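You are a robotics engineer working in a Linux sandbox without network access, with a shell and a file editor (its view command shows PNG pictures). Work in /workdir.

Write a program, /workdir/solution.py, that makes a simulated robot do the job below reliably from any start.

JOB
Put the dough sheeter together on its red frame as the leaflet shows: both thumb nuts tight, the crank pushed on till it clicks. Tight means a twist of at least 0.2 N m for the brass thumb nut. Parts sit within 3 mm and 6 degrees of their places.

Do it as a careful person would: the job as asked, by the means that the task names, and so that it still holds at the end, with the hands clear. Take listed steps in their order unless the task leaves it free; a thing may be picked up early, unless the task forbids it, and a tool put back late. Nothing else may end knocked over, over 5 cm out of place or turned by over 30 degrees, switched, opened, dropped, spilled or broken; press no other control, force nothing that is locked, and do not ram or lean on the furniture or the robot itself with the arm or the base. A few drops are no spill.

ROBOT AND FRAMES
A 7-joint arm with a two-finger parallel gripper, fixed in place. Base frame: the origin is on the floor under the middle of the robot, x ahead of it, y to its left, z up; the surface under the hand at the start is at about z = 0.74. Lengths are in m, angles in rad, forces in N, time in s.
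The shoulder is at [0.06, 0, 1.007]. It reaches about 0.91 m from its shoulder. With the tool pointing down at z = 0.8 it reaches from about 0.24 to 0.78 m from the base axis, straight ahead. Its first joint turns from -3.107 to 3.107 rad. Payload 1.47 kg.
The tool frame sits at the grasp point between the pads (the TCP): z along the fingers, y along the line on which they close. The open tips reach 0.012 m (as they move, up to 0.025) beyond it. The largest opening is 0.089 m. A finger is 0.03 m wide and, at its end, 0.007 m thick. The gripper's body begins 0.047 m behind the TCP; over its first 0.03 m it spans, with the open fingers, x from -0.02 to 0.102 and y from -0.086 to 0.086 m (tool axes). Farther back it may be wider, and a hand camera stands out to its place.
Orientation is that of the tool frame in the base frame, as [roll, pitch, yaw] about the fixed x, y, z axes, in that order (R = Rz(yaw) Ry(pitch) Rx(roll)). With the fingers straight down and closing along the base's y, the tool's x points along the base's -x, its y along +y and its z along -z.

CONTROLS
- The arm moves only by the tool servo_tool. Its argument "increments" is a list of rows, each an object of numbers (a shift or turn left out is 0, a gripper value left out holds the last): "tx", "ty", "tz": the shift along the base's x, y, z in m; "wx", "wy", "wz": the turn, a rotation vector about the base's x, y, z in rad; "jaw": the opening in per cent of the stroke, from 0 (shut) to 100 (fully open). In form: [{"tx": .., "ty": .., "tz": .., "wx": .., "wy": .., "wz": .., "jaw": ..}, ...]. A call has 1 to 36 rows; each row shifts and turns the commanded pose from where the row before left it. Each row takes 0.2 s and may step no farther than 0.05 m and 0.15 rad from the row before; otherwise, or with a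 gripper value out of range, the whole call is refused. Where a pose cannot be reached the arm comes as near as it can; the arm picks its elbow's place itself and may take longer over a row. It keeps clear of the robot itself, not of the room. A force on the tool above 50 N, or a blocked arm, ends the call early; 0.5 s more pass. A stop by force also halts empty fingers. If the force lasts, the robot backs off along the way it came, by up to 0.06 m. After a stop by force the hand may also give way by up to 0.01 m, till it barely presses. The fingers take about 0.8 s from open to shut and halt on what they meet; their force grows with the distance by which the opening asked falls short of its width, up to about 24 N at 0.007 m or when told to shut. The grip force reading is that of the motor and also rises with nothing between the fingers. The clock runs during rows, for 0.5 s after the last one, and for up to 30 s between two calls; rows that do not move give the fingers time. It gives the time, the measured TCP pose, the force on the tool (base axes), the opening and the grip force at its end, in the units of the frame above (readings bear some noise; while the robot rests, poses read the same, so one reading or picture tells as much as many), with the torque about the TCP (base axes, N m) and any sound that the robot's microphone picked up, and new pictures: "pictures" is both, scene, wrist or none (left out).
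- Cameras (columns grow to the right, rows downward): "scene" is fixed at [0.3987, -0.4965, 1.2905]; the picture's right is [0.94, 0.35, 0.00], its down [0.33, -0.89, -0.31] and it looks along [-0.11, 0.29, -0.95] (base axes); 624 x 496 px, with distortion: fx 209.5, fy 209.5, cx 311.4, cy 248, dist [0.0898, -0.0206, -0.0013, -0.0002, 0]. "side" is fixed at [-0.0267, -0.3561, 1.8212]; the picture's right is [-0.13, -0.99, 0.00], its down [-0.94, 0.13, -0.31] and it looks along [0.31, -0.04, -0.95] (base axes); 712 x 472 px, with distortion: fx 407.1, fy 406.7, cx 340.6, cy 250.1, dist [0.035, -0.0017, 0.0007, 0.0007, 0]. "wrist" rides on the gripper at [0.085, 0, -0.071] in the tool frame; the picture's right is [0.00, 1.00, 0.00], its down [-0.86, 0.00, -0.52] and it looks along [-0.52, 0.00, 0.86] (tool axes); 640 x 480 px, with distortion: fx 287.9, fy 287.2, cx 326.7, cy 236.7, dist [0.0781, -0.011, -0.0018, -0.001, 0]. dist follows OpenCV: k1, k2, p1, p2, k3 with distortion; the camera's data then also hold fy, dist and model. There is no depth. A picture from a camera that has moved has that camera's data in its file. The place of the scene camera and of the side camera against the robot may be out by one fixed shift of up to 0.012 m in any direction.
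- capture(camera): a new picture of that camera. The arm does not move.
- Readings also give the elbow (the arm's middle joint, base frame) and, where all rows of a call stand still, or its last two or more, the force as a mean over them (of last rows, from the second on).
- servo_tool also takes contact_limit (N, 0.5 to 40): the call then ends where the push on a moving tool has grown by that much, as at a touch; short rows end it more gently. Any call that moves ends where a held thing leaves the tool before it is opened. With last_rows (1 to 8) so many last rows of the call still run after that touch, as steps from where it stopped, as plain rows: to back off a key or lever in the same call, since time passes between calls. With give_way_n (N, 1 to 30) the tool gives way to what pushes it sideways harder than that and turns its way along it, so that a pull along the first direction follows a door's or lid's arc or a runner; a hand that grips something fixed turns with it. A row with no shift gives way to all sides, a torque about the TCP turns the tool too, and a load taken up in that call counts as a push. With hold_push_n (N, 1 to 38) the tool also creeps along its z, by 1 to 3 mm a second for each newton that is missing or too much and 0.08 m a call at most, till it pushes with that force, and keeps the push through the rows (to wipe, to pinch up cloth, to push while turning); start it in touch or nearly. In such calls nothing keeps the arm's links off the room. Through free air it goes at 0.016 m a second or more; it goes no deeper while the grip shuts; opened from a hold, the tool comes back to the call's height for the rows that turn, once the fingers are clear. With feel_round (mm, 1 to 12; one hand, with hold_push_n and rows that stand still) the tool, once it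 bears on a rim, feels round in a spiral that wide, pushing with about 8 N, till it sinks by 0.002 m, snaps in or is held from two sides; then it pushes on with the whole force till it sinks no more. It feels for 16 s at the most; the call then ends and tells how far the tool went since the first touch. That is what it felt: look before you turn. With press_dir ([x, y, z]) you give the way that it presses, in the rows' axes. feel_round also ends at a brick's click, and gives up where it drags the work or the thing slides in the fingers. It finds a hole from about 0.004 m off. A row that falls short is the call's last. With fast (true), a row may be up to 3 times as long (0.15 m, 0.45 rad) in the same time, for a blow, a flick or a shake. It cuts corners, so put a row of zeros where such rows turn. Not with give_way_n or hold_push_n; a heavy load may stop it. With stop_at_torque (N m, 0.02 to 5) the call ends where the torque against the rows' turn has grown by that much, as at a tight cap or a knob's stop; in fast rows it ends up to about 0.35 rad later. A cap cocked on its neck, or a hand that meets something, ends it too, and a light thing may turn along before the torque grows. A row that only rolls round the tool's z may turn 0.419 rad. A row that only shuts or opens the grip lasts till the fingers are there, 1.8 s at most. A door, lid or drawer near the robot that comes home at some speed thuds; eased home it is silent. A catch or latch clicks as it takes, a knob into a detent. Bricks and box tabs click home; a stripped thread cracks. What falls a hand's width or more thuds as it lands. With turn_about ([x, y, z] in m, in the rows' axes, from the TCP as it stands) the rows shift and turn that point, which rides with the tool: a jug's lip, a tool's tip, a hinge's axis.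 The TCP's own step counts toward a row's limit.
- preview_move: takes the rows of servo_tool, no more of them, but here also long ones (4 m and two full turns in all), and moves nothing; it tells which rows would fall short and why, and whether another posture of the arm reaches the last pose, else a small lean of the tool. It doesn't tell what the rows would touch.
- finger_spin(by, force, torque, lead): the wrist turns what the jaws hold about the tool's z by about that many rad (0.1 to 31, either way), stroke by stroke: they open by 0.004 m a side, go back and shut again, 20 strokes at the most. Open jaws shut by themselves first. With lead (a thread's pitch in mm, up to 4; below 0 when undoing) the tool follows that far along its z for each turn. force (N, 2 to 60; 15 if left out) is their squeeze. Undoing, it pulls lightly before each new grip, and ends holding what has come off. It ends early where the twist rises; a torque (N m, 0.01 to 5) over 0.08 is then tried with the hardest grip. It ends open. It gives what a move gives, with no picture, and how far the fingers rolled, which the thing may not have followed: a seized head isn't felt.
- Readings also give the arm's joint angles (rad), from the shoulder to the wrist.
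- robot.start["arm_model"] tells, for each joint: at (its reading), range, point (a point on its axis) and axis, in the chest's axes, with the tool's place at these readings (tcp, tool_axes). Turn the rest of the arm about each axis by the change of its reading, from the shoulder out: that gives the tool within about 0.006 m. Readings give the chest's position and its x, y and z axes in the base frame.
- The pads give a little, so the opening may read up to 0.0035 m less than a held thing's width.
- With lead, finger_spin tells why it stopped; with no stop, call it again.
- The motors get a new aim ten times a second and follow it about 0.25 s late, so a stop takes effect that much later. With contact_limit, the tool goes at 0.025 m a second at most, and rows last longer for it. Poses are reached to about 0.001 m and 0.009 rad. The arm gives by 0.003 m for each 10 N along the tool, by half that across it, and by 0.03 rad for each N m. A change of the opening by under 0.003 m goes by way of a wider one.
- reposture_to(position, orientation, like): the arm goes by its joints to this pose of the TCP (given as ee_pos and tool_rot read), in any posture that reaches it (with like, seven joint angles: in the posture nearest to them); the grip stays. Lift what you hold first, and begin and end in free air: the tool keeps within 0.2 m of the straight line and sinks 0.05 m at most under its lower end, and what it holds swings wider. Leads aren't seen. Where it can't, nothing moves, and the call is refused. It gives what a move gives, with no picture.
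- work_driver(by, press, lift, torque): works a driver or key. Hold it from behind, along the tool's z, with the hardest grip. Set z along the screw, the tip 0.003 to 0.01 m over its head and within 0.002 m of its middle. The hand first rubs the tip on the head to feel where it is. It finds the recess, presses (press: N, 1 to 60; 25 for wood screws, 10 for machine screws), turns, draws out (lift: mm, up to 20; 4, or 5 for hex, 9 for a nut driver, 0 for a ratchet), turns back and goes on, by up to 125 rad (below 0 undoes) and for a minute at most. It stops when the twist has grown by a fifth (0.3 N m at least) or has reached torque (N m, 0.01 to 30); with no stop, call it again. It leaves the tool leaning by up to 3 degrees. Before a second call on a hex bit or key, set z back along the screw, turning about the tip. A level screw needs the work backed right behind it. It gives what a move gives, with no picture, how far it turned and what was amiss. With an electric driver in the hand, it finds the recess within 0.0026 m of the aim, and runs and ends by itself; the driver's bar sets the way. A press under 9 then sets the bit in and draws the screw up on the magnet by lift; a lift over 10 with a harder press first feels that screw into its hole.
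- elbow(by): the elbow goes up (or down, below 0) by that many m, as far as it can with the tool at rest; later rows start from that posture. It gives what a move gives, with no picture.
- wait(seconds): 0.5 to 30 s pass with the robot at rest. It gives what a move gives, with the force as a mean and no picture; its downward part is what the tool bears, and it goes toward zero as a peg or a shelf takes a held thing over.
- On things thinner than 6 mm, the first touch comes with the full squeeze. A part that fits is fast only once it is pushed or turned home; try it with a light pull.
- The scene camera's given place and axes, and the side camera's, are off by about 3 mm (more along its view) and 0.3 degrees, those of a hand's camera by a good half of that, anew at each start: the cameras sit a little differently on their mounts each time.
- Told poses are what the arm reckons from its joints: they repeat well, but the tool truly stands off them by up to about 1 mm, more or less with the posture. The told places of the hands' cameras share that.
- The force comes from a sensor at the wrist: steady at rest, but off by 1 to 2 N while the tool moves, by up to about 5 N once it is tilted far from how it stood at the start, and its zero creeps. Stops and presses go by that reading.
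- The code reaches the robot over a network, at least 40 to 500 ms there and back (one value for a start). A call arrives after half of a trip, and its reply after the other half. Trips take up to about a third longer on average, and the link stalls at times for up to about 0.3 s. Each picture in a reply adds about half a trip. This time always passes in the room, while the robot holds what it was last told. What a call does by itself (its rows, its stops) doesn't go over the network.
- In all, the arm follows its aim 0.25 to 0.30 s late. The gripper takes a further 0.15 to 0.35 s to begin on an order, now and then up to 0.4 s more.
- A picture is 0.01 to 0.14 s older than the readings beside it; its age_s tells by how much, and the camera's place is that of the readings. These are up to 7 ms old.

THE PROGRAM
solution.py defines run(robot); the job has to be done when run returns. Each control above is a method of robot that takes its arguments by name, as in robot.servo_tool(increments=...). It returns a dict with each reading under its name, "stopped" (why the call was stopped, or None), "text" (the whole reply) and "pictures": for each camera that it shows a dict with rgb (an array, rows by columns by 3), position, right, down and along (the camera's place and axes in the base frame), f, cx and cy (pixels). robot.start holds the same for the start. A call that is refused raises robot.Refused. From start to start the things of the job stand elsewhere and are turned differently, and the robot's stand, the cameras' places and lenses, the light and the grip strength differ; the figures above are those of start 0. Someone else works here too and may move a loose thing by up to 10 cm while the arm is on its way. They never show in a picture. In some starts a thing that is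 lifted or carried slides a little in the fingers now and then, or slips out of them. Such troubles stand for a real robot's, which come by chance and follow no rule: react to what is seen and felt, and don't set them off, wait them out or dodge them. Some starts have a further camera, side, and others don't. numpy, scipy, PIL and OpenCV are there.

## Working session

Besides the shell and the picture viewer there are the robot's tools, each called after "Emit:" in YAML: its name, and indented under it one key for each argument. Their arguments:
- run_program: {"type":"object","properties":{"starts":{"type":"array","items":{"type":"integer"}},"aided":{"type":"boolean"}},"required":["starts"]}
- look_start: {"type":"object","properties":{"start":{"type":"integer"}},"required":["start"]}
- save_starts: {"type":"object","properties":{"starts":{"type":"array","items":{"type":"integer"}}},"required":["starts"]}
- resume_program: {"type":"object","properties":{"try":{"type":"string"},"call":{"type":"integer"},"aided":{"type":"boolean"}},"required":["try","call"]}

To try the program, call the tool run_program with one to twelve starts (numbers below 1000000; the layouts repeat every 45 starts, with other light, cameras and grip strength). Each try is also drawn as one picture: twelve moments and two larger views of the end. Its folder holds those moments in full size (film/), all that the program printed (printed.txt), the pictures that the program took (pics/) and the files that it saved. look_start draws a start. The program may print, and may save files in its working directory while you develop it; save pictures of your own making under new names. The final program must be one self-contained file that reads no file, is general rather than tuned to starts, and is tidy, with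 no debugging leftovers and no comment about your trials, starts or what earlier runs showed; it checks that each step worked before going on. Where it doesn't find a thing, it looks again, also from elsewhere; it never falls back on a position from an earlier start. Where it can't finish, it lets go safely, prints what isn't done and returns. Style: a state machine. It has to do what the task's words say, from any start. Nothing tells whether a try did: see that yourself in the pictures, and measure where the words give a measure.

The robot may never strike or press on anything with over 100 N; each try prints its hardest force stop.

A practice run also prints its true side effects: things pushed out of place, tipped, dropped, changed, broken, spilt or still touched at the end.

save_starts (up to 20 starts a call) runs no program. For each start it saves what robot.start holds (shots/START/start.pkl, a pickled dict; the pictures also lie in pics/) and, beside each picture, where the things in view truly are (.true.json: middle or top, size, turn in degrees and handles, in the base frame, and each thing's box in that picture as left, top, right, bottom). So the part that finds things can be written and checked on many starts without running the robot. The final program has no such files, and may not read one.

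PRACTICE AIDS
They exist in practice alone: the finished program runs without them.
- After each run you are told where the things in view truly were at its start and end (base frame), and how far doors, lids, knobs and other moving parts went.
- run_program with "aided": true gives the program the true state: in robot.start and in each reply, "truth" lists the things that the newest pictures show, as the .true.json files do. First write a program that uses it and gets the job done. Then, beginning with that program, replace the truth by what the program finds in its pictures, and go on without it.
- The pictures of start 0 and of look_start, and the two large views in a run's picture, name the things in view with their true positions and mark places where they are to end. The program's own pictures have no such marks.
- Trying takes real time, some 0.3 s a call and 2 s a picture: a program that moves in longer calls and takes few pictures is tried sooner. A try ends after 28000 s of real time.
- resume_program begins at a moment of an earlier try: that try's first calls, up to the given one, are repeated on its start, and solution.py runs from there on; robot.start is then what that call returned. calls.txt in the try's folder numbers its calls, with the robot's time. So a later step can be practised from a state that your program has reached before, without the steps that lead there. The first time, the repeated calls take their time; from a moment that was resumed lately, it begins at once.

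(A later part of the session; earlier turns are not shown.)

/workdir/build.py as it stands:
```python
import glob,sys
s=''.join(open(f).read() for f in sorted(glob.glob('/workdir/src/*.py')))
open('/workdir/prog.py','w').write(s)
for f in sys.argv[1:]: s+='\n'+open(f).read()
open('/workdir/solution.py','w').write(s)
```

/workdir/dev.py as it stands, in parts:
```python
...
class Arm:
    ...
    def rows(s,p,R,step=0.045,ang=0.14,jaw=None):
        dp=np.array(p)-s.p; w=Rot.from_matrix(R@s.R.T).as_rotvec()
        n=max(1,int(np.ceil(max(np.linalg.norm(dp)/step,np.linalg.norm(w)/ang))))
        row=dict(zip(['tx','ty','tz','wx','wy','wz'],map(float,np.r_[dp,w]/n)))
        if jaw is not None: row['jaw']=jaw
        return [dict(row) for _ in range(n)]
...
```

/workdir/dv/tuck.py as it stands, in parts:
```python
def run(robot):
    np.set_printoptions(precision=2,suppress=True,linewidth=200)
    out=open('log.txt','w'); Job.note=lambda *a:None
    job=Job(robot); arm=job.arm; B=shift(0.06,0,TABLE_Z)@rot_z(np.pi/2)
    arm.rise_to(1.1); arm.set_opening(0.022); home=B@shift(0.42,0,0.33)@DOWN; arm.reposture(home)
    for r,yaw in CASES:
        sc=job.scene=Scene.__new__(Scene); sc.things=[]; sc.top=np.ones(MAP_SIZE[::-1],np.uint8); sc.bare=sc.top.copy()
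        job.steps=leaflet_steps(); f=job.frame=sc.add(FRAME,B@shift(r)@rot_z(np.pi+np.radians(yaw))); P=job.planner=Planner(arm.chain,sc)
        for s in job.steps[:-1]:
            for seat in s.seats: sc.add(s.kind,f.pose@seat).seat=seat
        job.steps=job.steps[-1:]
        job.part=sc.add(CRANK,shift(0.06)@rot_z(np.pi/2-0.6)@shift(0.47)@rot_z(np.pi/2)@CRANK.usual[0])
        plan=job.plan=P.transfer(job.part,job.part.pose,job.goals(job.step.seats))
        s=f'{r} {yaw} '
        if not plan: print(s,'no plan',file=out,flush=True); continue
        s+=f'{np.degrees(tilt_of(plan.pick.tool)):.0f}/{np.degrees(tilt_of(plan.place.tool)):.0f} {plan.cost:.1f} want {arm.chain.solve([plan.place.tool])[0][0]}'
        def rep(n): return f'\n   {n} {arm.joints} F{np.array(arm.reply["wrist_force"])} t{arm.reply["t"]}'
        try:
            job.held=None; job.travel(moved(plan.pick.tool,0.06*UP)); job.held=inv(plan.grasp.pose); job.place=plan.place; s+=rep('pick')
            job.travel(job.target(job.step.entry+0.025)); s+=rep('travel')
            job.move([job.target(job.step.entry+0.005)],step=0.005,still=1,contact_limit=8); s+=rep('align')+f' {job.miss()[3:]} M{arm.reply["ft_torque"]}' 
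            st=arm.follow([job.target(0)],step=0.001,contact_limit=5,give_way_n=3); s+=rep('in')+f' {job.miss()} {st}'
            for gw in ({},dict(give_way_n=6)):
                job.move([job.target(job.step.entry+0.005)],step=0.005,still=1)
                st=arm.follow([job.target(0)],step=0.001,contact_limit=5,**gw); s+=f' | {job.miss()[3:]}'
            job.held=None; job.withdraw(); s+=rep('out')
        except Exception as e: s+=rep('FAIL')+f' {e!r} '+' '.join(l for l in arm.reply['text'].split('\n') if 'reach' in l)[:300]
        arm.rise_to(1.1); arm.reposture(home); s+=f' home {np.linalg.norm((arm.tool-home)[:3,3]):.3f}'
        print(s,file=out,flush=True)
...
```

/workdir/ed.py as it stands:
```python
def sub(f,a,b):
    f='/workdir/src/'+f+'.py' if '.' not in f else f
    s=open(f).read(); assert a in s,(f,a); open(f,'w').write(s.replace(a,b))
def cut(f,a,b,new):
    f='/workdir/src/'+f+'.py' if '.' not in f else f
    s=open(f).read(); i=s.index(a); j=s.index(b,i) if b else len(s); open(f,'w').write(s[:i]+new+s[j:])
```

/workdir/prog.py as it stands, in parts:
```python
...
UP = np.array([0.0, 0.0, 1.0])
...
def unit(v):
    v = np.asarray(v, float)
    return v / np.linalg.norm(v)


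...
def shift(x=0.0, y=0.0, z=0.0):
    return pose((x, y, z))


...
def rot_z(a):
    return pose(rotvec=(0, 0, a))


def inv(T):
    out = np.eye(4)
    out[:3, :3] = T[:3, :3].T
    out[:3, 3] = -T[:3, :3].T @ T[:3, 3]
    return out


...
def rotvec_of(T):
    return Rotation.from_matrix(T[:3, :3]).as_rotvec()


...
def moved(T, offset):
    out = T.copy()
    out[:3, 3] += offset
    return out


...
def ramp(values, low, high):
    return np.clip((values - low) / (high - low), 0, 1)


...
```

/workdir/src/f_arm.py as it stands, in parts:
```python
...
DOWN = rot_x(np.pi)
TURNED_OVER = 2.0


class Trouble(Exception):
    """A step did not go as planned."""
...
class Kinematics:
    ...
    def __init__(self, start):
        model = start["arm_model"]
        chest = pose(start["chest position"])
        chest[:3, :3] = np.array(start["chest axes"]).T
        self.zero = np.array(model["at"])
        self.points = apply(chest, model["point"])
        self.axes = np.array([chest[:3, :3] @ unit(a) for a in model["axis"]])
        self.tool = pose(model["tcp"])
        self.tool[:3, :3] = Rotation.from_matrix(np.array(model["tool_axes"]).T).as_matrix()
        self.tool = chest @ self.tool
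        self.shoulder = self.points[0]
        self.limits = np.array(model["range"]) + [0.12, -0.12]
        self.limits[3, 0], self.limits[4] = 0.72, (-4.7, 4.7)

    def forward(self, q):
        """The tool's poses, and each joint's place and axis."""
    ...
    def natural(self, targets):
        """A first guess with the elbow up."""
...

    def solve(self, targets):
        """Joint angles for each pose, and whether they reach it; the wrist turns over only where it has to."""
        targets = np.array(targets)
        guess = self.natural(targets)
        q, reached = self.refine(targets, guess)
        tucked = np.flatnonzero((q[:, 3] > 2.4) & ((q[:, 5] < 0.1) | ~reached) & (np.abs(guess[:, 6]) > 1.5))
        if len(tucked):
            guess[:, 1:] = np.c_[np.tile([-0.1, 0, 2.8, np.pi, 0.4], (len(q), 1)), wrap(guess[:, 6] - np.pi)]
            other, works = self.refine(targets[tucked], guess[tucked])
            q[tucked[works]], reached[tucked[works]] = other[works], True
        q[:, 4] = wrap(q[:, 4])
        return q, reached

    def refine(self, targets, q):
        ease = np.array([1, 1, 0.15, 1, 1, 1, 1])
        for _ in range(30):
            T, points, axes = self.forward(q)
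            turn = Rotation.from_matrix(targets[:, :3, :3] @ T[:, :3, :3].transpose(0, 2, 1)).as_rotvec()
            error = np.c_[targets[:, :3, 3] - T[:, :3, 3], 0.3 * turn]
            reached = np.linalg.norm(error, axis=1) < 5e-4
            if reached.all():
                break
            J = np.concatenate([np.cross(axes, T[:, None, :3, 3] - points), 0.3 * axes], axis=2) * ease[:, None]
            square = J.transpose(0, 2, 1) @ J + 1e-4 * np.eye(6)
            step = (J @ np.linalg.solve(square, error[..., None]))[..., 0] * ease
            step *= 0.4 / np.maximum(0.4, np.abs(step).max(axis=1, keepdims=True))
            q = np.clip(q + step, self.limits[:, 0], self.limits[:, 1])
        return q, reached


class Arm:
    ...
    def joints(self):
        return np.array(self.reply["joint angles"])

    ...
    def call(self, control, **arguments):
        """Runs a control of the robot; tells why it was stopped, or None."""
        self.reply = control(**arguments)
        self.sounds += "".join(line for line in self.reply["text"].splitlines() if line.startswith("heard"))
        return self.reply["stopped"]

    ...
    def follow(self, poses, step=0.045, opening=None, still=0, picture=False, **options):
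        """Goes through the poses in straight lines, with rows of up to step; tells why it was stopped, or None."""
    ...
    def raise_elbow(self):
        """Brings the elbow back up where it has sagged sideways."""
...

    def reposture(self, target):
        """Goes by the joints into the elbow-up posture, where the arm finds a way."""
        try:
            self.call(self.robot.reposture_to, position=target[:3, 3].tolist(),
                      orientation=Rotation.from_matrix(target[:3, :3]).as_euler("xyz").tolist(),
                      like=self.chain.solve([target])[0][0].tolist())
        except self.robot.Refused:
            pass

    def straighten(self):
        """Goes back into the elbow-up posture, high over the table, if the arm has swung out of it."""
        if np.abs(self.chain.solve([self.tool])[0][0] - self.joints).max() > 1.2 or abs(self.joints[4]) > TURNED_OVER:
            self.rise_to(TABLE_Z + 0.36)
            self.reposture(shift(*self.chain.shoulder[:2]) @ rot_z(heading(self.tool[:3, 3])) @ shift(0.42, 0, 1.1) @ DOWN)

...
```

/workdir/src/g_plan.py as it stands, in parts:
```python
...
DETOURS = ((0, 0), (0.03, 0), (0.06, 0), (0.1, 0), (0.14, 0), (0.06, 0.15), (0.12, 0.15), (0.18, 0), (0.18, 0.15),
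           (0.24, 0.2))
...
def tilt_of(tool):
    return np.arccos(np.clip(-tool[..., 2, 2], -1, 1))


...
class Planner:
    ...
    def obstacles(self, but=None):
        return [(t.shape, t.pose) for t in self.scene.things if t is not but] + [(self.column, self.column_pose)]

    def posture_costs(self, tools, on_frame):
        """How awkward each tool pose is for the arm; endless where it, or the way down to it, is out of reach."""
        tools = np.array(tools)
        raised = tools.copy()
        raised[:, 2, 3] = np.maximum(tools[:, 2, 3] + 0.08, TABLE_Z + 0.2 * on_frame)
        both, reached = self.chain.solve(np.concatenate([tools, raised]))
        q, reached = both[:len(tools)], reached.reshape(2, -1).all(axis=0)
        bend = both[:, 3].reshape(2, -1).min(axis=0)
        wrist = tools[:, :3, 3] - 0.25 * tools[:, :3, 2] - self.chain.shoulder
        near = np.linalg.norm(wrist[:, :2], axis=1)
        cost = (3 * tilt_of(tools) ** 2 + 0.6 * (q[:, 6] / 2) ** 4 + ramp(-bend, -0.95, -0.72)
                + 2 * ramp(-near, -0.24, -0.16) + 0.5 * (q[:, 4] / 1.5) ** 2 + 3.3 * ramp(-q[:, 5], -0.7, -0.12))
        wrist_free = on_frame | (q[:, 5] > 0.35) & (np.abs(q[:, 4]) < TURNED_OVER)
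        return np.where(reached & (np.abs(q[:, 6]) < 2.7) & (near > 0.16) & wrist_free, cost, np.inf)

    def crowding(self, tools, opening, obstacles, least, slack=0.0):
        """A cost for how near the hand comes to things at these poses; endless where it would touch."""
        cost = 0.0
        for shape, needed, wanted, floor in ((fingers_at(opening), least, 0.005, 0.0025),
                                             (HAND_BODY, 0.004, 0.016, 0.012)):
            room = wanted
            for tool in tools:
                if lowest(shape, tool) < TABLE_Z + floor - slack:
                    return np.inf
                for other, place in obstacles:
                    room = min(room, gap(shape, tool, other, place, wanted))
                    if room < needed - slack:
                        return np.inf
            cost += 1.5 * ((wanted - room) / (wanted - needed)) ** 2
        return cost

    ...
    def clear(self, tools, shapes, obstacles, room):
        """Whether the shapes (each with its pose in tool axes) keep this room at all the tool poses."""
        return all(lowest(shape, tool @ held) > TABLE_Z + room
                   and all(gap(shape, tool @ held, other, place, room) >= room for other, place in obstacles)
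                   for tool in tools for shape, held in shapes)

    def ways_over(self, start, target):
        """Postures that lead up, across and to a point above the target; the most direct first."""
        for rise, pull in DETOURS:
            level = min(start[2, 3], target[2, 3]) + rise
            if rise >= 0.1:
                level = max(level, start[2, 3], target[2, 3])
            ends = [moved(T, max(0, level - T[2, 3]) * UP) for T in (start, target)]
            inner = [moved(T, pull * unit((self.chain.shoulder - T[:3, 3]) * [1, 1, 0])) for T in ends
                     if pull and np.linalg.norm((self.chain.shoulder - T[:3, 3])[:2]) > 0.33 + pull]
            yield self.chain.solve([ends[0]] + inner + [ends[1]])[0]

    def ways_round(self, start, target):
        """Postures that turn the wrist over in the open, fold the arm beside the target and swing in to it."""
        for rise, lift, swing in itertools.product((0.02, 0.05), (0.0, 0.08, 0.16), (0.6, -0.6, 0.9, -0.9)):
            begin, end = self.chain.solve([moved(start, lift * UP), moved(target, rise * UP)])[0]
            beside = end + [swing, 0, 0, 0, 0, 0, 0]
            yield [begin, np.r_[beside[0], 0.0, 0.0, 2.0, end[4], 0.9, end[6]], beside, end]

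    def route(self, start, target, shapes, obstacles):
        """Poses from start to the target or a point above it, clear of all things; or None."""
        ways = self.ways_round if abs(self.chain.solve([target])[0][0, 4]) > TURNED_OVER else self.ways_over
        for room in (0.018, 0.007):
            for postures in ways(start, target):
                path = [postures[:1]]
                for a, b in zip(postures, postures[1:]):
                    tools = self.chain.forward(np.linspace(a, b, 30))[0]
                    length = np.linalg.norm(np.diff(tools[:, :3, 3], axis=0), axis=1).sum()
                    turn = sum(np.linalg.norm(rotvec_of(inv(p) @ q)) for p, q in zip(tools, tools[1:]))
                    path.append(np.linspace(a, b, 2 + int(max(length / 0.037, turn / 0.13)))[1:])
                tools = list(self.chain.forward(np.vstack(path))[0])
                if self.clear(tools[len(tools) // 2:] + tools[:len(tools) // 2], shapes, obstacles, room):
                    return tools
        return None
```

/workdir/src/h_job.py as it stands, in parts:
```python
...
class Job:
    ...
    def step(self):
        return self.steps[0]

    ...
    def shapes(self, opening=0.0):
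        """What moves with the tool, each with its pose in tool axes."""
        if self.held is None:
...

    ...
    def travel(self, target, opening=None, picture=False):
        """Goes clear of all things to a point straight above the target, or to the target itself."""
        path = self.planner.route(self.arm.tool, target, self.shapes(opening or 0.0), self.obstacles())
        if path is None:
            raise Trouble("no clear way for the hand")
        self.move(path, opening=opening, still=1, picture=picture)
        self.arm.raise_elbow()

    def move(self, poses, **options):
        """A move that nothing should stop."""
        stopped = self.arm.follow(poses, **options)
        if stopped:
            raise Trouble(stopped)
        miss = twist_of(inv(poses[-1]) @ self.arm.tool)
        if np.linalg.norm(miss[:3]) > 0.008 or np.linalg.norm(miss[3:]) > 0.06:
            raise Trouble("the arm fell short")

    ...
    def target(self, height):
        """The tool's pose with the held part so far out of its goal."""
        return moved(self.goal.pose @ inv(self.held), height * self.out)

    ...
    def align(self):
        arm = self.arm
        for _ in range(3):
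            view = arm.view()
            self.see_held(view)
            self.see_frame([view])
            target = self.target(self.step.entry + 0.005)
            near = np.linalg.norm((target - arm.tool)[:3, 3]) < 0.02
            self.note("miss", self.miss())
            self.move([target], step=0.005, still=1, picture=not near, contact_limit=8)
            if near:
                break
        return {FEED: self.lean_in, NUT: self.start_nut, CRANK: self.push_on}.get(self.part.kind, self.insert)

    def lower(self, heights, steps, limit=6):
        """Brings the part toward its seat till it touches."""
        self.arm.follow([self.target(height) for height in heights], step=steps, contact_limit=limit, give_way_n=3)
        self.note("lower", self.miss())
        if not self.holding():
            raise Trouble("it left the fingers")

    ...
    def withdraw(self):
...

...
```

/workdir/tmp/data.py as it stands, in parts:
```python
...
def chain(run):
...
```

```bash
cd /workdir && python3 build.py dv/log.py; cat runs/025_start7/log.txt | cut -c1-300
```

```text
0.45 20 50/40 9.2 want [ 1.38 -0.2  -0.01  2.9   2.04  0.38  0.63]
   pick [ 0.87  0.4  -0.32  1.99  0.93  1.37 -2.47] F[-0.5  0.5  1.2] t9.9
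   travel [ 0.87 -1.    0.25  3.01  1.12  0.81  1.57] F[-0.5  1.2  1.5] t17.8
   align [ 1.09 -0.27  0.25  2.97  1.98  0.46  0.68] F[-0.3  1.1  1.5] t25.3 [-1.49 -0.12  5.05] M[-0.26, -0.11, 0.06]
   in [ 1.12 -0.22  0.29  2.91  1.96  0.4   0.75] F[-0.4  0.9  1.2] t30.2 [ -0.52  -0.61   1.1   -8.47 -36.12   2.99] None | [-0.14 -0.12  4.28] | [-0.14 -0.12  4.28]
   out [ 2.35 -1.07 -0.81  2.74  2.29 -0.68  0.22] F[-0.3  1.2  1.1] t48.9 home 0.001
0.52 -15 40/50 7.9 want [ 1.76 -0.    0.01  2.76 -2.44  0.55 -0.32]
   pick [ 0.99  0.32 -0.36  2.04  0.82  1.23 -2.37] F[-0.4  0.4  1. ] t59.6
   FAIL [ 0.82  0.97  1.77  2.52 -2.5   1.35 -1.06] F[-0.9  0.8  2.7] t71.6 Trouble('the arm fell short') out of reach, approached as far as the arm can: row 8 (row 8: the arm would meet the robot's body; short by 0.021 m and 0.035 rad) home 0.001
0.6 -4 30/60 7.5 want [ 1.68  0.67 -0.    2.72  0.16 -1.29  0.05]
   pick [ 1.08  0.24 -0.37  2.09  0.68  1.08  0.91] F[-0.3  0.9  0.7] t81.4
   travel [ 1.2   0.14  0.56  2.99  0.29 -1.04 -0.09] F[-0.1  1.8  2. ] t86.3
   align [ 1.23  0.76  0.46  2.76  0.22 -1.41 -0.28] F[-0.2  1.3  2.4] t91.4 [ 3.09 -5.2   1.8 ] M[-0.43, -0.03, 0.04]
   in [ 1.22  0.64  0.5   2.72  0.3  -1.19 -0.31] F[-0.4  1.   1.8] t96.5 [  1.55  -0.68  -0.68   0.1  -86.78  23.88] None | [-3.3   4.82  3.26] | [ -1.39 -19.2   -0.81]
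   out [ 1.09 -0.17  0.64  3.01  0.2  -0.74  0.05] F[-0.3  0.9  2. ] t113.9 home 0.001
0.43 0 60/30 14.2 want [ 1.57 -0.18 -0.    2.78  3.14 -0.02  0.  ]
   pick [ 0.78  0.51 -0.29  1.92  1.    1.53 -2.54] F[-0.8  0.4  1.6] t122.8
   FAIL [ 0.78  0.51 -0.29  1.92  1.    1.53 -2.54] F[-0.8  0.4  1.6] t122.8 Trouble('no clear way for the hand')  home 0.000
0.43 10 60/30 11.9 want [ 1.69 -0.23 -0.03  2.88  2.22  0.04  0.85]
   pick [ 0.78  0.51 -0.29  1.91  1.    1.53 -2.54] F[-0.9  0.7  1.6] t135.2
   FAIL [ 0.87  0.77  1.82  2.14  3.05  0.28 -0.8 ] F[-1.6 -0.7  2. ] t146.0 Trouble('the arm fell short') out of reach, approached as far as the arm can: row 4 (row 4: the arm would meet the robot's body; short by 0.024 m and 0.052 rad) home 0.000
0.45 -10 60/30 11.4 want [ 1.46 -0.16  0.02  2.81 -2.2   0.05 -0.86]
   pick [ 0.78  0.51 -0.29  1.92  1.    1.53 -2.55] F[-0.6  0.7  1.6] t155.6
   travel [ 1.77 -1.03 -0.14  3.02 -0.7   0.38 -2.3 ] F[-0.1  1.4  1.7] t163.5
   FAIL [ 1.08 -0.5   0.44  3.15 -0.87 -0.19 -2.1 ] F[-0.1  1.   0.8] t172.7 Trouble('the arm fell short') out of reach, approached as far as the arm can: row 3 (row 3: the arm would meet the robot's body; short by 0.005 m and 0.0 rad) home 0.000
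0.47 0 60/30 12.2 want [ 1.57 -0.06 -0.    2.64  3.14 -0.03  0.  ]
   pick [ 0.78  0.51 -0.29  1.92  1.    1.53 -2.54] F[-0.9  0.8  2.3] t183.8
   FAIL [ 0.89  1.44  1.87  2.03  3.06  0.78 -1.48] F[-1.9 -0.1  2.9] t194.7 Trouble('the arm fell short') out of reach, approached as far as the arm can: row 3 (row 3: joint 5 at its end (1 is at the shoulder); short by 0.029 m and 0.087 rad) home 0.001
0.48 -9 50/40 10.7 want [ 1.57 -0.12  0.04  2.79 -2.61  0.25 -0.36]
   pick [ 0.88  0.41 -0.32  1.98  0.92  1.38 -2.47] F[-0.5  0.9  1.3] t203.7
   FAIL [ 0.29  0.53  1.97  2.54 -2.4   0.86 -0.97] F[-0.9  1.1  3. ] t216.6 Trouble('the arm fell short') out of reach, approached as far as the arm can: row 12 (row 12: the arm would meet the robot's body; short by 0.034 m and 0.07 rad) home 0.000
0.47 -20 40/50 7.8 want [ 1.9  -0.11  0.    2.9  -2.18  0.63 -0.38]
   pick [ 0.99  0.32 -0.36  2.04  0.82  1.23 -2.37] F[-0.5  0.7  1.2] t224.5
   FAIL [ 1.21  1.43  1.86  2.46 -2.63  1.87 -1.26] F[-1.2  1.   2.7] t237.1 Trouble('the arm fell short') out of reach, approached as far as the arm can: row 4 (row 4: the arm would meet the robot's body; short by 0.023 m and 0.035 rad) home 0.000
0.5 -5 40/50 9.8 want [ 1.64 -0.08 -0.    2.85 -2.9   0.5  -0.12]
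   pick [ 0.98  0.32 -0.35  2.04  0.82  1.23 -2.37] F[-0.5  0.8  1.5] t246.2
   FAIL [ 0.45  0.72  1.82  2.56 -2.75  0.9  -0.9 ] F[-1.5  0.5  2.9] t260.4 Trouble('the arm fell short') out of reach, approached as far as the arm can: row 15 (row 15: the arm would meet the robot's body; short by 0.035 m and 0.07 rad) home 0.001
0.53 0 40/50 9.6 want [ 1.57 -0.   -0.    2.75  3.14  0.48 -0.  ]
   pick [ 0.98  0.31 -0.35  2.05  0.82  1.22 -2.37] F[-0.5  0.7  0.9] t269.4
   FAIL [ 0.88  1.47  1.86  2.06  3.06  0.79 -1.5 ] F[-2.  -0.1  3.2] t280.2 Trouble('the arm fell short') out of reach, approached as far as the arm can: row 3 (row 3: joint 5 at its end (1 is at the shoulder); short by 0.014 m and 0.035 rad) home 0.001
0.57 3 30/60 8.1 want [ 1.5   0.68 -0.02  2.8  -0.13 -1.39 -0.04]
   pick [ 1.08  0.25 -0.37  2.09  0.68  1.09  0.91] F[-0.2  1.   0.5] t290.1
   travel [ 1.41 -0.25 -0.04  3.04 -0.3  -0.79  0.08] F[-1.1  1.4  2.1] t295.5
   align [ 1.45  0.7   0.02  2.85 -0.13 -1.45 -0.08] F[-1.   1.4  1.9] t304.5 [-3.13 -0.18  3.3 ] M[-0.36, -0.12, -0.03]
   in [ 1.46  0.6   0.04  2.83 -0.09 -1.25 -0.07] F[-0.7  1.1  1.8] t309.0 [  3.63   0.03  -0.57   4.55 -73.05  15.35] None | [-3.22  4.8  -0.8 ] | [ -0.47 -26.2    0.84]
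   out [ 1.33 -0.24  0.04  3.11 -0.32 -0.76  0.11] F[-1.   1.3  1.6] t326.6 home 0.001
```

```bash
cd /workdir && python3 - <<'E'
from ed import *
cut('src/g_plan.py','    def route(self',None,'''    def route(self, start, target, shapes, obstacles):
        """Postures from start to the target or a point above it, clear of all things; or None."""
        ways = self.ways_round if self.chain.turns_over(target) else self.ways_over
        for room in (0.018, 0.007):
            for postures in ways(start, target):
                path = [postures[:1]]
                for a, b in zip(postures, postures[1:]):
                    tools = self.chain.forward(np.linspace(a, b, 30))[0]
                    length = np.linalg.norm(np.diff(tools[:, :3, 3], axis=0), axis=1).sum()
                    turn = sum(np.linalg.norm(rotvec_of(inv(p) @ q)) for p, q in zip(tools, tools[1:]))
                    path.append(np.linspace(a, b, 2 + int(max(length / 0.037, turn / 0.13)))[1:])
                tools = self.chain.forward(np.vstack(path))[0]
                if self.clear(np.roll(tools, len(tools) // 2, axis=0), shapes, obstacles, room):
                    return path
        return None
''')
sub('src/g_plan.py','"""Postures from start to the target or a point above it, clear of all things; or None."""','"""Legs of postures from start to the target or a point above it, clear of all things; or None."""')
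sub('src/g_plan.py','''            begin, end = self.chain.solve([moved(start, lift * UP), moved(target, rise * UP)])[0]
''','''            begin, end = self.chain.solve([moved(start, lift * UP), target])[0]
            end = self.chain.refine(moved(target, rise * UP)[None], end[None])[0][0]
''')
sub('src/f_arm.py','''    def refine(self, targets, q):''','''    def turns_over(self, target):
        return abs(self.solve([target])[0][0, 4]) > TURNED_OVER

    def refine(self, targets, q):''')
cut('src/f_arm.py','    def reposture(self','    def straighten','''    def reposture(self, target, like=None):
        """Goes by the joints into a posture, the elbow-up one if none is given; tells why that failed, or None."""
        like = self.chain.solve([target])[0][0] if like is None else like
        try:
            return self.call(self.robot.reposture_to, position=target[:3, 3].tolist(), like=like.tolist(),
                             orientation=Rotation.from_matrix(target[:3, :3]).as_euler("xyz").tolist())
        except self.robot.Refused as refusal:
            return str(refusal)

''')
cut('src/h_job.py','        path = self.planner.route(','    def move(self','''        arm = self.arm
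        legs = self.planner.route(arm.tool, target, self.shapes(opening or 0.0), self.obstacles())
        if legs is None:
            raise Trouble("no clear way for the hand")
        if arm.chain.turns_over(target):
            self.move(arm.chain.forward(np.array(legs[0]))[0])
            for posture in np.vstack([leg[::-8][::-1] for leg in legs[1:]]):
                stopped = arm.reposture(arm.chain.forward(posture[None])[0][0], posture)
                if stopped:
                    raise Trouble(stopped)
        else:
            self.move(arm.chain.forward(np.vstack(legs))[0], opening=opening, still=1, picture=picture)
            arm.raise_elbow()

''')
sub('src/h_job.py','''        self.arm.follow([self.target(height) for height in heights], step=steps, contact_limit=limit, give_way_n=3)
''','''        give = 3 + 5 * float(ramp(tilt_of(self.arm.tool), 0.45, 0.7))
        self.arm.follow([self.target(height) for height in heights], step=steps, contact_limit=limit, give_way_n=give)
''')
cut('dv/tuck.py','            for gw in','            job.held=None; job.withdraw()','')
sub('dv/tuck.py','give_way_n=3','give_way_n=8')
E
python3 build.py dv/tuck.py
```

```text
(no output)
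```

Emit:
run_program:
  starts: [7]

```text
start 7: the program ran to its end; ended at 265 s after 97 calls; force stops 0; side effects: none; picture: runs/026_start7/film.png
truly, at the start (base frame, m): sheeter frame middle [0.538, -0.022, 0.81], turned -12.0 degrees; crumb tray middle [0.345, -0.19, 0.749], turned 89.0 degrees; long drive roller middle [0.522, 0.223, 0.763], turned 4.0 degrees; short roller middle [0.593, 0.238, 0.763], turned 4.0 degrees; white bearing block middle [0.294, -0.066, 0.75], turned 146.0 degrees; white bearing block middle [0.426, -0.349, 0.75], turned -112.0 degrees; blue gap block middle [0.345, -0.456, 0.756], turned -57.0 degrees; feed table middle [0.344, 0.083, 0.781], turned -67.0 degrees; white bearing block middle [0.361, -0.1, 0.75], turned -110.0 degrees; white bearing block middle [0.351, -0.387, 0.75], turned -59.0 degrees; blue gap block middle [0.414, -0.2, 0.756], turned 70.0 degrees; feed table middle [0.345, 0.314, 0.781], turned -62.0 degrees; top bridge middle [0.554, -0.307, 0.755], turned 49.0 degrees; brass thumb nut middle [0.592, -0.531, 0.748], turned 137.0 degrees; brass thumb nut middle [0.298, -0.37, 0.748], turned -164.0 degrees; crank middle [0.329, -0.319, 0.771], turned -165.0 degrees
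truly, at the end (base frame, m): sheeter frame middle [0.538, -0.022, 0.81], turned -12.0 degrees; crumb tray middle [0.345, -0.19, 0.749], turned 89.0 degrees; long drive roller middle [0.522, 0.223, 0.763], turned 4.0 degrees; short roller middle [0.593, 0.238, 0.763], turned 4.0 degrees; white bearing block middle [0.294, -0.066, 0.75], turned 146.0 degrees; white bearing block middle [0.426, -0.349, 0.75], turned -112.0 degrees; blue gap block middle [0.345, -0.456, 0.756], turned -57.0 degrees; feed table middle [0.344, 0.083, 0.781], turned -67.0 degrees; white bearing block middle [0.361, -0.1, 0.75], turned -110.0 degrees; white bearing block middle [0.351, -0.387, 0.75], turned -59.0 degrees; blue gap block middle [0.414, -0.2, 0.756], turned 70.0 degrees; feed table middle [0.347, 0.307, 0.781], turned -60.0 degrees; top bridge middle [0.554, -0.307, 0.755], turned 49.0 degrees; brass thumb nut middle [0.592, -0.531, 0.748], turned 137.0 degrees; brass thumb nut middle [0.298, -0.37, 0.748], turned -164.0 degrees; crank middle [0.329, -0.319, 0.771], turned -165.0 degrees
```

```bash
cd /workdir && python3 build.py dv/log.py; cat runs/026_start7/log.txt | grep -v "   pick" | cut -c1-260
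```

```text
0.45 20 50/40 9.2 want [ 1.38 -0.2  -0.01  2.9   2.04  0.38  0.63]
   travel [ 1.08 -0.99  0.08  3.03  0.96  0.67  1.68] F[0.4 0.6 1.7] t17.8
   align [ 1.08 -0.29  0.24  2.98  1.94  0.46  0.72] F[0.  1.1 1.3] t25.5 [-0.32 -2.12 -4.29] M[-0.25, -0.06, 0.1]
   in [ 1.09 -0.21  0.29  2.91  2.04  0.44  0.66] F[-0.4  1.   1.3] t30.6 [ 1.01  0.34  1.5  -2.14 -0.12  4.28] None
   out [ 2.34 -1.07 -0.81  2.74  2.3  -0.68  0.21] F[-0.2  1.   1.3] t35.8 home 0.000
0.52 -15 40/50 7.9 want [ 1.76 -0.    0.01  2.76 -2.44  0.55 -0.32]
   FAIL [ 1.79  0.09  0.13  2.01 -1.44  0.99 -0.96] F[-0.4  0.7  1.4] t52.6 Trouble('it found no way there; nothing moved')  home 0.001
0.6 -4 30/60 7.5 want [ 1.68  0.67 -0.    2.72  0.16 -1.29  0.05]
   travel [ 1.15  0.14  0.61  2.99  0.3  -1.04 -0.11] F[-0.8  0.8  2. ] t65.8
   align [ 1.24  0.76  0.44  2.75  0.21 -1.4  -0.26] F[-0.3  1.1  2. ] t70.9 [-3.91 -0.19  1.8 ] M[-0.37, -0.04, 0.03]
   in [ 1.24  0.74  0.45  2.7   0.22 -1.34 -0.27] F[-0.4  0.9  1.8] t75.6 [ 0.66 -0.43 -0.75  4.82 -3.16 -5.33] None
   out [ 1.11 -0.12  0.64  3.01  0.25 -0.81  0.02] F[-0.3  1.   2.2] t79.4 home 0.001
0.43 0 60/30 14.2 want [ 1.57 -0.18 -0.    2.78  3.14 -0.02  0.  ]
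   FAIL [ 0.79  0.52 -0.31  1.91  1.01  1.54 -2.55] F[-1.   0.8  1.9] t88.4 Trouble('no clear way for the hand')  home 0.000
0.43 10 60/30 11.9 want [ 1.69 -0.23 -0.03  2.88  2.22  0.04  0.85]
   FAIL [ 0.78  0.51 -0.29  1.92  1.    1.53 -2.55] F[-0.3  0.6  1.8] t101.4 Trouble('no clear way for the hand')  home 0.001
0.45 -10 60/30 11.4 want [ 1.46 -0.16  0.02  2.81 -2.2   0.05 -0.86]
   travel [ 1.67 -0.96 -0.02  3.04 -0.56  0.29 -2.38] F[0.1 1.1 1.2] t123.2
   align [ 2.03 -0.31 -0.61  2.94 -1.99  0.18 -1.19] F[-0.1  1.3  1. ] t133.7 [ 1.38 -1.58 -7.45] M[-0.25, -0.01, 0.02]
   in [ 2.09 -0.22 -0.64  2.86 -2.06  0.16 -1.08] F[0.1 0.9 0.6] t138.2 [ 0.63  0.53 -0.15  1.88  5.4   0.36] None
   out [ 0.63 -0.88  0.66  2.73 -2.27 -0.78 -0.69] F[0.2 1.4 0.4] t142.7 home 0.001
0.47 0 60/30 12.2 want [ 1.57 -0.06 -0.    2.64  3.14 -0.03  0.  ]
   FAIL [ 0.7   0.52  1.67  2.    3.07  0.87 -0.51] F[-2.1 -0.4  3.2] t162.7 Trouble('it found no way there; nothing moved')  home 0.001
0.48 -9 50/40 10.7 want [ 1.57 -0.12  0.04  2.79 -2.61  0.25 -0.36]
   FAIL [ 1.62  0.1   0.15  2.   -1.61  1.02 -1.02] F[-0.3  0.2  1.1] t178.8 Trouble('it found no way there; nothing moved')  home 0.000
0.47 -20 40/50 7.8 want [ 1.9  -0.11  0.    2.9  -2.18  0.63 -0.38]
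   FAIL [ 1.34  0.18  0.08  2.03 -0.31  1.06 -1.63] F[ 0.4 -0.2 -0.9] t191.0 Trouble('it found no way there; nothing moved')  home 0.000
0.5 -5 40/50 9.8 want [ 1.64 -0.08 -0.    2.85 -2.9   0.5  -0.12]
   FAIL [ 1.66  0.08  0.2   2.01 -1.94  0.98 -0.73] F[-0.9  0.9  1.6] t208.7 Trouble('it found no way there; nothing moved')  home 0.000
0.53 0 40/50 9.6 want [ 1.57 -0.   -0.    2.75  3.14  0.48 -0.  ]
   FAIL [ 0.71  0.54  1.67  2.    3.06  0.88 -0.53] F[-3.  -0.4  3.3] t227.0 Trouble('it found no way there; nothing moved')  home 0.000
0.57 3 30/60 8.1 want [ 1.5   0.68 -0.02  2.8  -0.13 -1.39 -0.04]
   travel [ 1.45 -0.25 -0.08  3.04 -0.29 -0.79  0.07] F[-0.8  1.4  2.5] t242.3
   align [ 1.45  0.71  0.02  2.85 -0.14 -1.45 -0.08] F[-0.5  0.9  2.1] t251.2 [-1.4  -0.18  4.3 ] M[-0.36, -0.08, 0.03]
   in [ 1.45  0.68  0.03  2.8  -0.13 -1.38 -0.07] F[-0.3  0.5  1.8] t255.7 [-0.34  0.32 -0.72 -0.55 -3.19 -3.31] None
   out [ 1.35 -0.21  0.01  3.11 -0.31 -0.82  0.09] F[-0.9  1.8  2. ] t259.5 home 0.001
```

```bash
cd /workdir && python3 - <<'E'
from ed import *
cut('src/g_plan.py','    def ways_over(self',None,'''    def routes(self, start, target, shapes, obstacles):
        """Ways of poses from start up, across and to the target or a point above it, clear of all things."""
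        for room, (rise, pull) in itertools.product((0.018, 0.007), DETOURS):
            level = min(start[2, 3], target[2, 3]) + rise
            if rise >= 0.1:
                level = max(level, start[2, 3], target[2, 3])
            ends = [moved(T, max(0, level - T[2, 3]) * UP) for T in (start, target)]
            inner = [moved(T, pull * unit((self.chain.shoulder - T[:3, 3]) * [1, 1, 0])) for T in ends
                     if pull and np.linalg.norm((self.chain.shoulder - T[:3, 3])[:2]) > 0.33 + pull]
            postures = self.chain.solve([ends[0]] + inner + [ends[1]])[0]
            path = [postures[:1]]
            for a, b in zip(postures, postures[1:]):
                tools = self.chain.forward(np.linspace(a, b, 30))[0]
                length = np.linalg.norm(np.diff(tools[:, :3, 3], axis=0), axis=1).sum()
                turn = sum(np.linalg.norm(rotvec_of(inv(p) @ q)) for p, q in zip(tools, tools[1:]))
                path.append(np.linspace(a, b, 2 + int(max(length / 0.037, turn / 0.13)))[1:])
            tools = self.chain.forward(np.vstack(path))[0]
            if self.clear(np.roll(tools, len(tools) // 2, axis=0), shapes, obstacles, room):
                yield list(tools)
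''')
cut('src/g_plan.py','        wrist_free = on_frame','    def crowding','''        easy = (q[:, 5] > 0.35) & (np.abs(q[:, 4]) < 2.0) & (np.abs(q[:, 6]) < 2.7)
        return np.where(reached & (near > 0.16) & (easy | on_frame & (q[:, 3] > 2.4)), cost, np.inf)

''')
cut('src/f_arm.py','    def solve(self','        ease = np.array','''    def solve(self, targets):
        """Joint angles with the elbow up for each pose, and whether they reach it."""
        targets = np.array(targets)
        q = self.natural(targets)
''')
sub('src/f_arm.py','''        self.limits[3, 0], self.limits[4] = 0.72, (-4.7, 4.7)''','''        self.limits[3, 0], self.limits[[4, 6]] = 0.72, (-3.6, 3.6)''')
sub('src/f_arm.py','TURNED_OVER = 2.0\n','')
sub('src/f_arm.py','.max() > 1.2 or abs(self.joints[4]) > TURNED_OVER:','.max() > 1.2 or self.joints[5] < 0.2:')
cut('src/f_arm.py','    def reposture(self','    def straighten','''    def reposture(self, target):
        """Goes by the joints into the elbow-up posture, where the arm finds a way."""
        try:
            self.call(self.robot.reposture_to, position=target[:3, 3].tolist(),
                      orientation=Rotation.from_matrix(target[:3, :3]).as_euler("xyz").tolist(),
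                      like=self.chain.solve([target])[0][0].tolist())
        except self.robot.Refused:
            pass

''')
cut('src/h_job.py','        arm = self.arm\n        legs =','    def move(self','''        path = next(self.planner.routes(self.arm.tool, target, self.shapes(opening or 0.0), self.obstacles()), None)
        if path is None:
            raise Trouble("no clear way for the hand")
        self.move(path, opening=opening, still=1, picture=picture)
        self.arm.raise_elbow()

''')
sub('dv/tuck.py','''            job.travel(job.target(job.step.entry+0.025)); s+=rep('travel')''','''            tg=job.target(job.step.entry+0.025); good=None
            for path in itertools.islice(P.routes(arm.tool,tg,job.shapes(),job.obstacles()),5):
                k=int(np.ceil(len(path)/30)); pts=path[::-k][::-1]+[job.target(job.step.entry+0.005),job.target(0)]; rows=[]; last=arm.tool
                for T in pts:
                    rows.append(dict(zip(("tx","ty","tz","wx","wy","wz"),np.r_[T[:3,3]-last[:3,3],rotvec_of(T@inv(last))].tolist()))); last=T
                rr=robot.preview_move(increments=rows); s+=f'\\n   pv z{path[-1][2,3]:.2f} n{len(rows)} {arm.chain.solve([path[-1]])[0][0][4:]} {list(rr) if r==0.45 and yaw==20 else ""} '+rr['text'][:260].replace('\\n',' / ')
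                if 'short' not in rr['text'].replace('falls short','').replace('fall short',''): good=path; break
                good=good or path
            job.move(good,still=1); s+=rep('travel')''')
sub('dv/tuck.py','rot_z(np.pi/2-0.6)@shift(0.47)@rot_z(np.pi/2)','rot_z(np.pi/2+0.6)@shift(0.47)@rot_z(np.pi/2)')
E
python3 build.py dv/tuck.py; sed -n '/def solve/,/return q, reached/p' src/f_arm.py | head -12
```

```text
    def solve(self, targets):
        """Joint angles with the elbow up for each pose, and whether they reach it."""
        targets = np.array(targets)
        q = self.natural(targets)
        ease = np.array([1, 1, 0.15, 1, 1, 1, 1])
        for _ in range(30):
            T, points, axes = self.forward(q)
            turn = Rotation.from_matrix(targets[:, :3, :3] @ T[:, :3, :3].transpose(0, 2, 1)).as_rotvec()
            error = np.c_[targets[:, :3, 3] - T[:, :3, 3], 0.3 * turn]
            reached = np.linalg.norm(error, axis=1) < 5e-4
            if reached.all():
                break
```

Emit:
run_program:
  starts: [7]

```text
start 7: the program ran to its end; ended at 210 s after 70 calls; force stops 0; side effects: none; picture: runs/027_start7/film.png
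truly, at the start (base frame, m): sheeter frame middle [0.538, -0.022, 0.81], turned -12.0 degrees; crumb tray middle [0.345, -0.19, 0.749], turned 89.0 degrees; long drive roller middle [0.522, 0.223, 0.763], turned 4.0 degrees; short roller middle [0.593, 0.238, 0.763], turned 4.0 degrees; white bearing block middle [0.294, -0.066, 0.75], turned 146.0 degrees; white bearing block middle [0.426, -0.349, 0.75], turned -112.0 degrees; blue gap block middle [0.345, -0.456, 0.756], turned -57.0 degrees; feed table middle [0.344, 0.083, 0.781], turned -67.0 degrees; white bearing block middle [0.361, -0.1, 0.75], turned -110.0 degrees; white bearing block middle [0.351, -0.387, 0.75], turned -59.0 degrees; blue gap block middle [0.414, -0.2, 0.756], turned 70.0 degrees; feed table middle [0.345, 0.314, 0.781], turned -62.0 degrees; top bridge middle [0.554, -0.307, 0.755], turned 49.0 degrees; brass thumb nut middle [0.592, -0.531, 0.748], turned 137.0 degrees; brass thumb nut middle [0.298, -0.37, 0.748], turned -164.0 degrees; crank middle [0.329, -0.319, 0.771], turned -165.0 degrees
truly, at the end (base frame, m): sheeter frame middle [0.538, -0.022, 0.81], turned -12.0 degrees; crumb tray middle [0.345, -0.19, 0.749], turned 89.0 degrees; long drive roller middle [0.522, 0.223, 0.763], turned 4.0 degrees; short roller middle [0.593, 0.238, 0.763], turned 4.0 degrees; white bearing block middle [0.294, -0.066, 0.75], turned 146.0 degrees; white bearing block middle [0.426, -0.349, 0.75], turned -112.0 degrees; blue gap block middle [0.345, -0.456, 0.756], turned -57.0 degrees; feed table middle [0.344, 0.083, 0.781], turned -67.0 degrees; white bearing block middle [0.361, -0.1, 0.75], turned -110.0 degrees; white bearing block middle [0.351, -0.387, 0.75], turned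 -59.0 degrees; blue gap block middle [0.414, -0.2, 0.756], turned 70.0 degrees; feed table middle [0.345, 0.314, 0.781], turned -62.0 degrees; top bridge middle [0.554, -0.307, 0.755], turned 49.0 degrees; brass thumb nut middle [0.592, -0.531, 0.748], turned 137.0 degrees; brass thumb nut middle [0.298, -0.37, 0.748], turned -164.0 degrees; crank middle [0.329, -0.319, 0.771], turned -165.0 degrees
```

```bash
cd /workdir && python3 build.py dv/log.py; cat runs/027_start7/log.txt | grep -v "   pick" | cut -c1-330
```

```text
0.45 20 50/40 9.2 want [ 1.38 -0.2  -0.01  2.9   2.04  0.38  0.63]
   pv z0.96 n21 [0.88 0.62 1.73] ['stopped', 'text', 'every row is in reach', 'pictures'] every row is in reach
   travel [ 0.88 -1.    0.24  3.01  1.11  0.81  1.58] F[-0.3  0.9  1.9] t20.5
   align [ 1.13 -0.28  0.21  2.98  1.97  0.44  0.7 ] F[-0.3  1.   1.3] t28.2 [ 1.86 -3.13  4.29] M[-0.23, -0.11, 0.07]
   in [ 1.14 -0.22  0.25  2.91  2.03  0.42  0.68] F[-0.5  1.1  1.3] t33.3 [-1.06 -1.11  0.4  -0.14 -4.12  4.3 ] None
   out [ 2.35 -1.06 -0.81  2.74  2.3  -0.67  0.21] F[-0.4  1.   1.5] t38.3 home 0.000
0.52 -15 40/50 7.9 want [ 1.76 -0.    0.01  2.76 -2.44  0.55 -0.32]
   pv z0.98 n17 [-1.05  0.39 -1.82]  would fall short: row 15, 16, 17 (row 15: the arm would meet the robot's body; short by 0.015 m and 0.122 rad; another posture of the arm reaches the last pose)
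   pv z0.98 n17 [-1.05  0.39 -1.82]  would fall short: row 15, 16, 17 (row 15: the arm would meet the robot's body; short by 0.015 m and 0.122 rad; another posture of the arm reaches the last pose)
   pv z1.04 n17 [-0.8   0.57 -2.06]  would fall short: row 15, 16 (row 15: the arm would meet the robot's body; short by 0.008 m and 0.122 rad; another posture of the arm reaches the last pose)
   pv z0.94 n18 [-1.4   0.29 -1.49]  would fall short: row 15, 16, 17, 18 (row 15: the arm would meet the robot's body; short by 0.004 m and 0.035 rad; another posture of the arm reaches the last pose)
   pv z0.98 n17 [-1.05  0.39 -1.82]  would fall short: row 15, 16, 17 (row 15: the arm would meet the robot's body; short by 0.015 m and 0.122 rad; another posture of the arm reaches the last pose)
   FAIL [ 1.49 -0.85  0.3   2.97 -0.49  0.33 -2.14] F[-0.4  1.1  1. ] t55.4 Trouble('the arm fell short') out of reach, approached as far as the arm can: row 17 (row 17: the arm would meet the robot's body; short by 0.015 m and 0.122 rad) home 0.000
0.6 -4 30/60 7.5 want [ 1.68  0.67 -0.    2.72  0.16 -1.29  0.05]
   pv z0.97 n18 [ 0.15 -0.55  0.09]  every row is in reach
   travel [ 1.17 -0.42  0.49  3.02  0.   -0.54  0.23] F[-0.4  1.1  1.9] t68.7
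   align [ 1.17  0.79  0.51  2.76  0.21 -1.43 -0.32] F[0.  1.3 2. ] t77.6 [ 1.96 -0.2   2.3 ] M[-0.38, -0.01, 0.07]
   in [ 1.17  0.77  0.52  2.7   0.23 -1.35 -0.33] F[-0.4  0.9  1.9] t82.9 [-0.95  1.16 -0.54  3.09 -0.2   1.8 ] None
   out [ 0.99 -0.13  0.74  3.01  0.21 -0.8   0.06] F[-0.5  1.3  1.9] t87.0 home 0.001
0.43 0  no plan
0.43 10  no plan
0.45 -10  no plan
0.47 0  no plan
0.48 -9  no plan
0.47 -20 40/50 7.8 want [ 1.9  -0.11  0.    2.9  -2.18  0.63 -0.38]
   pv z0.98 n17 [-1.11  0.68 -1.54]  would fall short: row 12, 13, 14, 15, 16, 17 (row 12: the arm would meet the robot's body; short by 0.009 m and 0.157 rad; no clear posture reaches the last pose from here; it does with the tool turned by [0.052, 0.157, 0.209] rad about the base axes)
   pv z0.97 n17 [-1.21  0.62 -1.43]  would fall short: row 12, 13, 14, 15, 16, 17 (row 12: the arm would meet the robot's body; short by 0.007 m and 0.122 rad; no clear posture reaches the last pose from here; it does with the tool turned by [0.052, 0.157, 0.209] rad about the base axes)
   pv z0.98 n17 [-0.97  0.79 -1.69]  would fall short: row 11, 12, 13, 14, 15, 16, 17 (row 11: the arm would meet the robot's body; short by 0.005 m and 0.052 rad; no clear posture reaches the last pose from here; it does with the tool turned by [0.052, 0.157, 0.209] rad about the base axes)
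   pv z0.98 n17 [-0.97  0.79 -1.69]  would fall short: row 11, 12, 13, 14, 15, 16, 17 (row 11: the arm would meet the robot's body; short by 0.005 m and 0.052 rad; no clear posture reaches the last pose from here; it does with the tool turned by [0.052, 0.157, 0.209] rad about the base axes)
   pv z1.04 n17 [-0.86  0.95 -1.83]  would fall short: row 11, 12, 13, 14, 15, 16, 17 (row 11: the arm would meet the robot's body; short by 0.01 m and 0.105 rad; no clear posture reaches the last pose from here; it does with the tool turned by [0.052, 0.157, 0.209] rad about the base axes)
   FAIL [-0.27  0.86  2.44  2.66 -1.06  1.31 -1.35] F[0.6 1.  0.5] t102.6 Trouble('the arm fell short') out of reach, approached as far as the arm can: row 13 (row 13: the arm would meet the robot's body; short by 0.007 m and 0.122 rad) home 0.000
0.5 -5 50/40 13.3 want [ 1.59  0.18  0.17  3.04  0.29 -0.77 -3.16]
   pv z1.01 n18 [-0.29  0.3  -2.76]  every row is in reach
   travel [ 1.59 -1.    0.04  3.04 -0.22  0.3  -2.81] F[-0.3  1.1  1.2] t118.2
   align [ 2.58 -0.26 -1.12  2.83 -2.59  0.33 -0.68] F[-0.5  1.   1.1] t129.1 [ 2.63 -1.12 -2.76] M[-0.23, -0.07, 0.0]
   in [ 2.71 -0.16 -1.21  2.74 -2.64  0.28 -0.56] F[-0.2  0.9  0.9] t134.0 [-0.56  0.48 -0.34  2.63 -1.12 -2.76] None
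   out [ 1.89 -0.94 -0.46  3.09 -1.07  0.41 -2.25] F[-0.1  1.1  0.9] t138.1 home 0.000
0.53 0 50/40 12.5 want [ 1.57  0.2  -0.    2.96 -0.   -0.72 -3.14]
   pv z0.96 n18 [0.   0.13 3.14]  every row is in reach
   travel [ 1.6  -0.76 -0.08  3.03 -0.17  0.14 -3.02] F[-0.1  1.2  1.6] t153.8
   align [ 2.86 -0.72 -1.63  2.8  -2.41  0.52 -1.39] F[0.  0.9 1.3] t162.6 [-0.82  6.87 -1.22] M[-0.25, -0.03, 0.06]
   in [ 2.96 -0.71 -1.68  2.73 -2.37  0.52 -1.4 ] F[0.  1.1 1.3] t167.2 [ 0.18  0.34 -1.01 -1.49 -2.13  2.76] None
   out [ 2.12 -0.86 -0.79  2.96 -1.35  0.41 -2.23] F[0.  1.3 1. ] t171.0 home 0.001
0.57 3 30/60 8.1 want [ 1.5   0.68 -0.02  2.8  -0.13 -1.39 -0.04]
   pv z1.02 n18 [ 0.03 -0.49 -0.19]  every row is in reach
   travel [ 1.93 -0.58 -0.36  3.04  0.23 -0.5  -0.37] F[-0.6  1.3  1.9] t185.3
   align [ 2.03  0.81 -0.53  2.85 -0.17 -1.51  0.35] F[-0.3  1.7  2.2] t196.1 [ 1.31 -1.19 -2.8 ] M[-0.42, -0.08, 0.05]
   in [ 2.02  0.79 -0.53  2.78 -0.17 -1.43  0.35] F[-0.8  0.8  2.1] t201.4 [ 0.99 -0.28 -1.34  1.31 -1.19 -2.8 ] None
   out [ 2.17 -0.28 -0.68  3.12 -0.02 -0.79 -0.2 ] F[0.  0.5 1.7] t205.2 home 0.001
```

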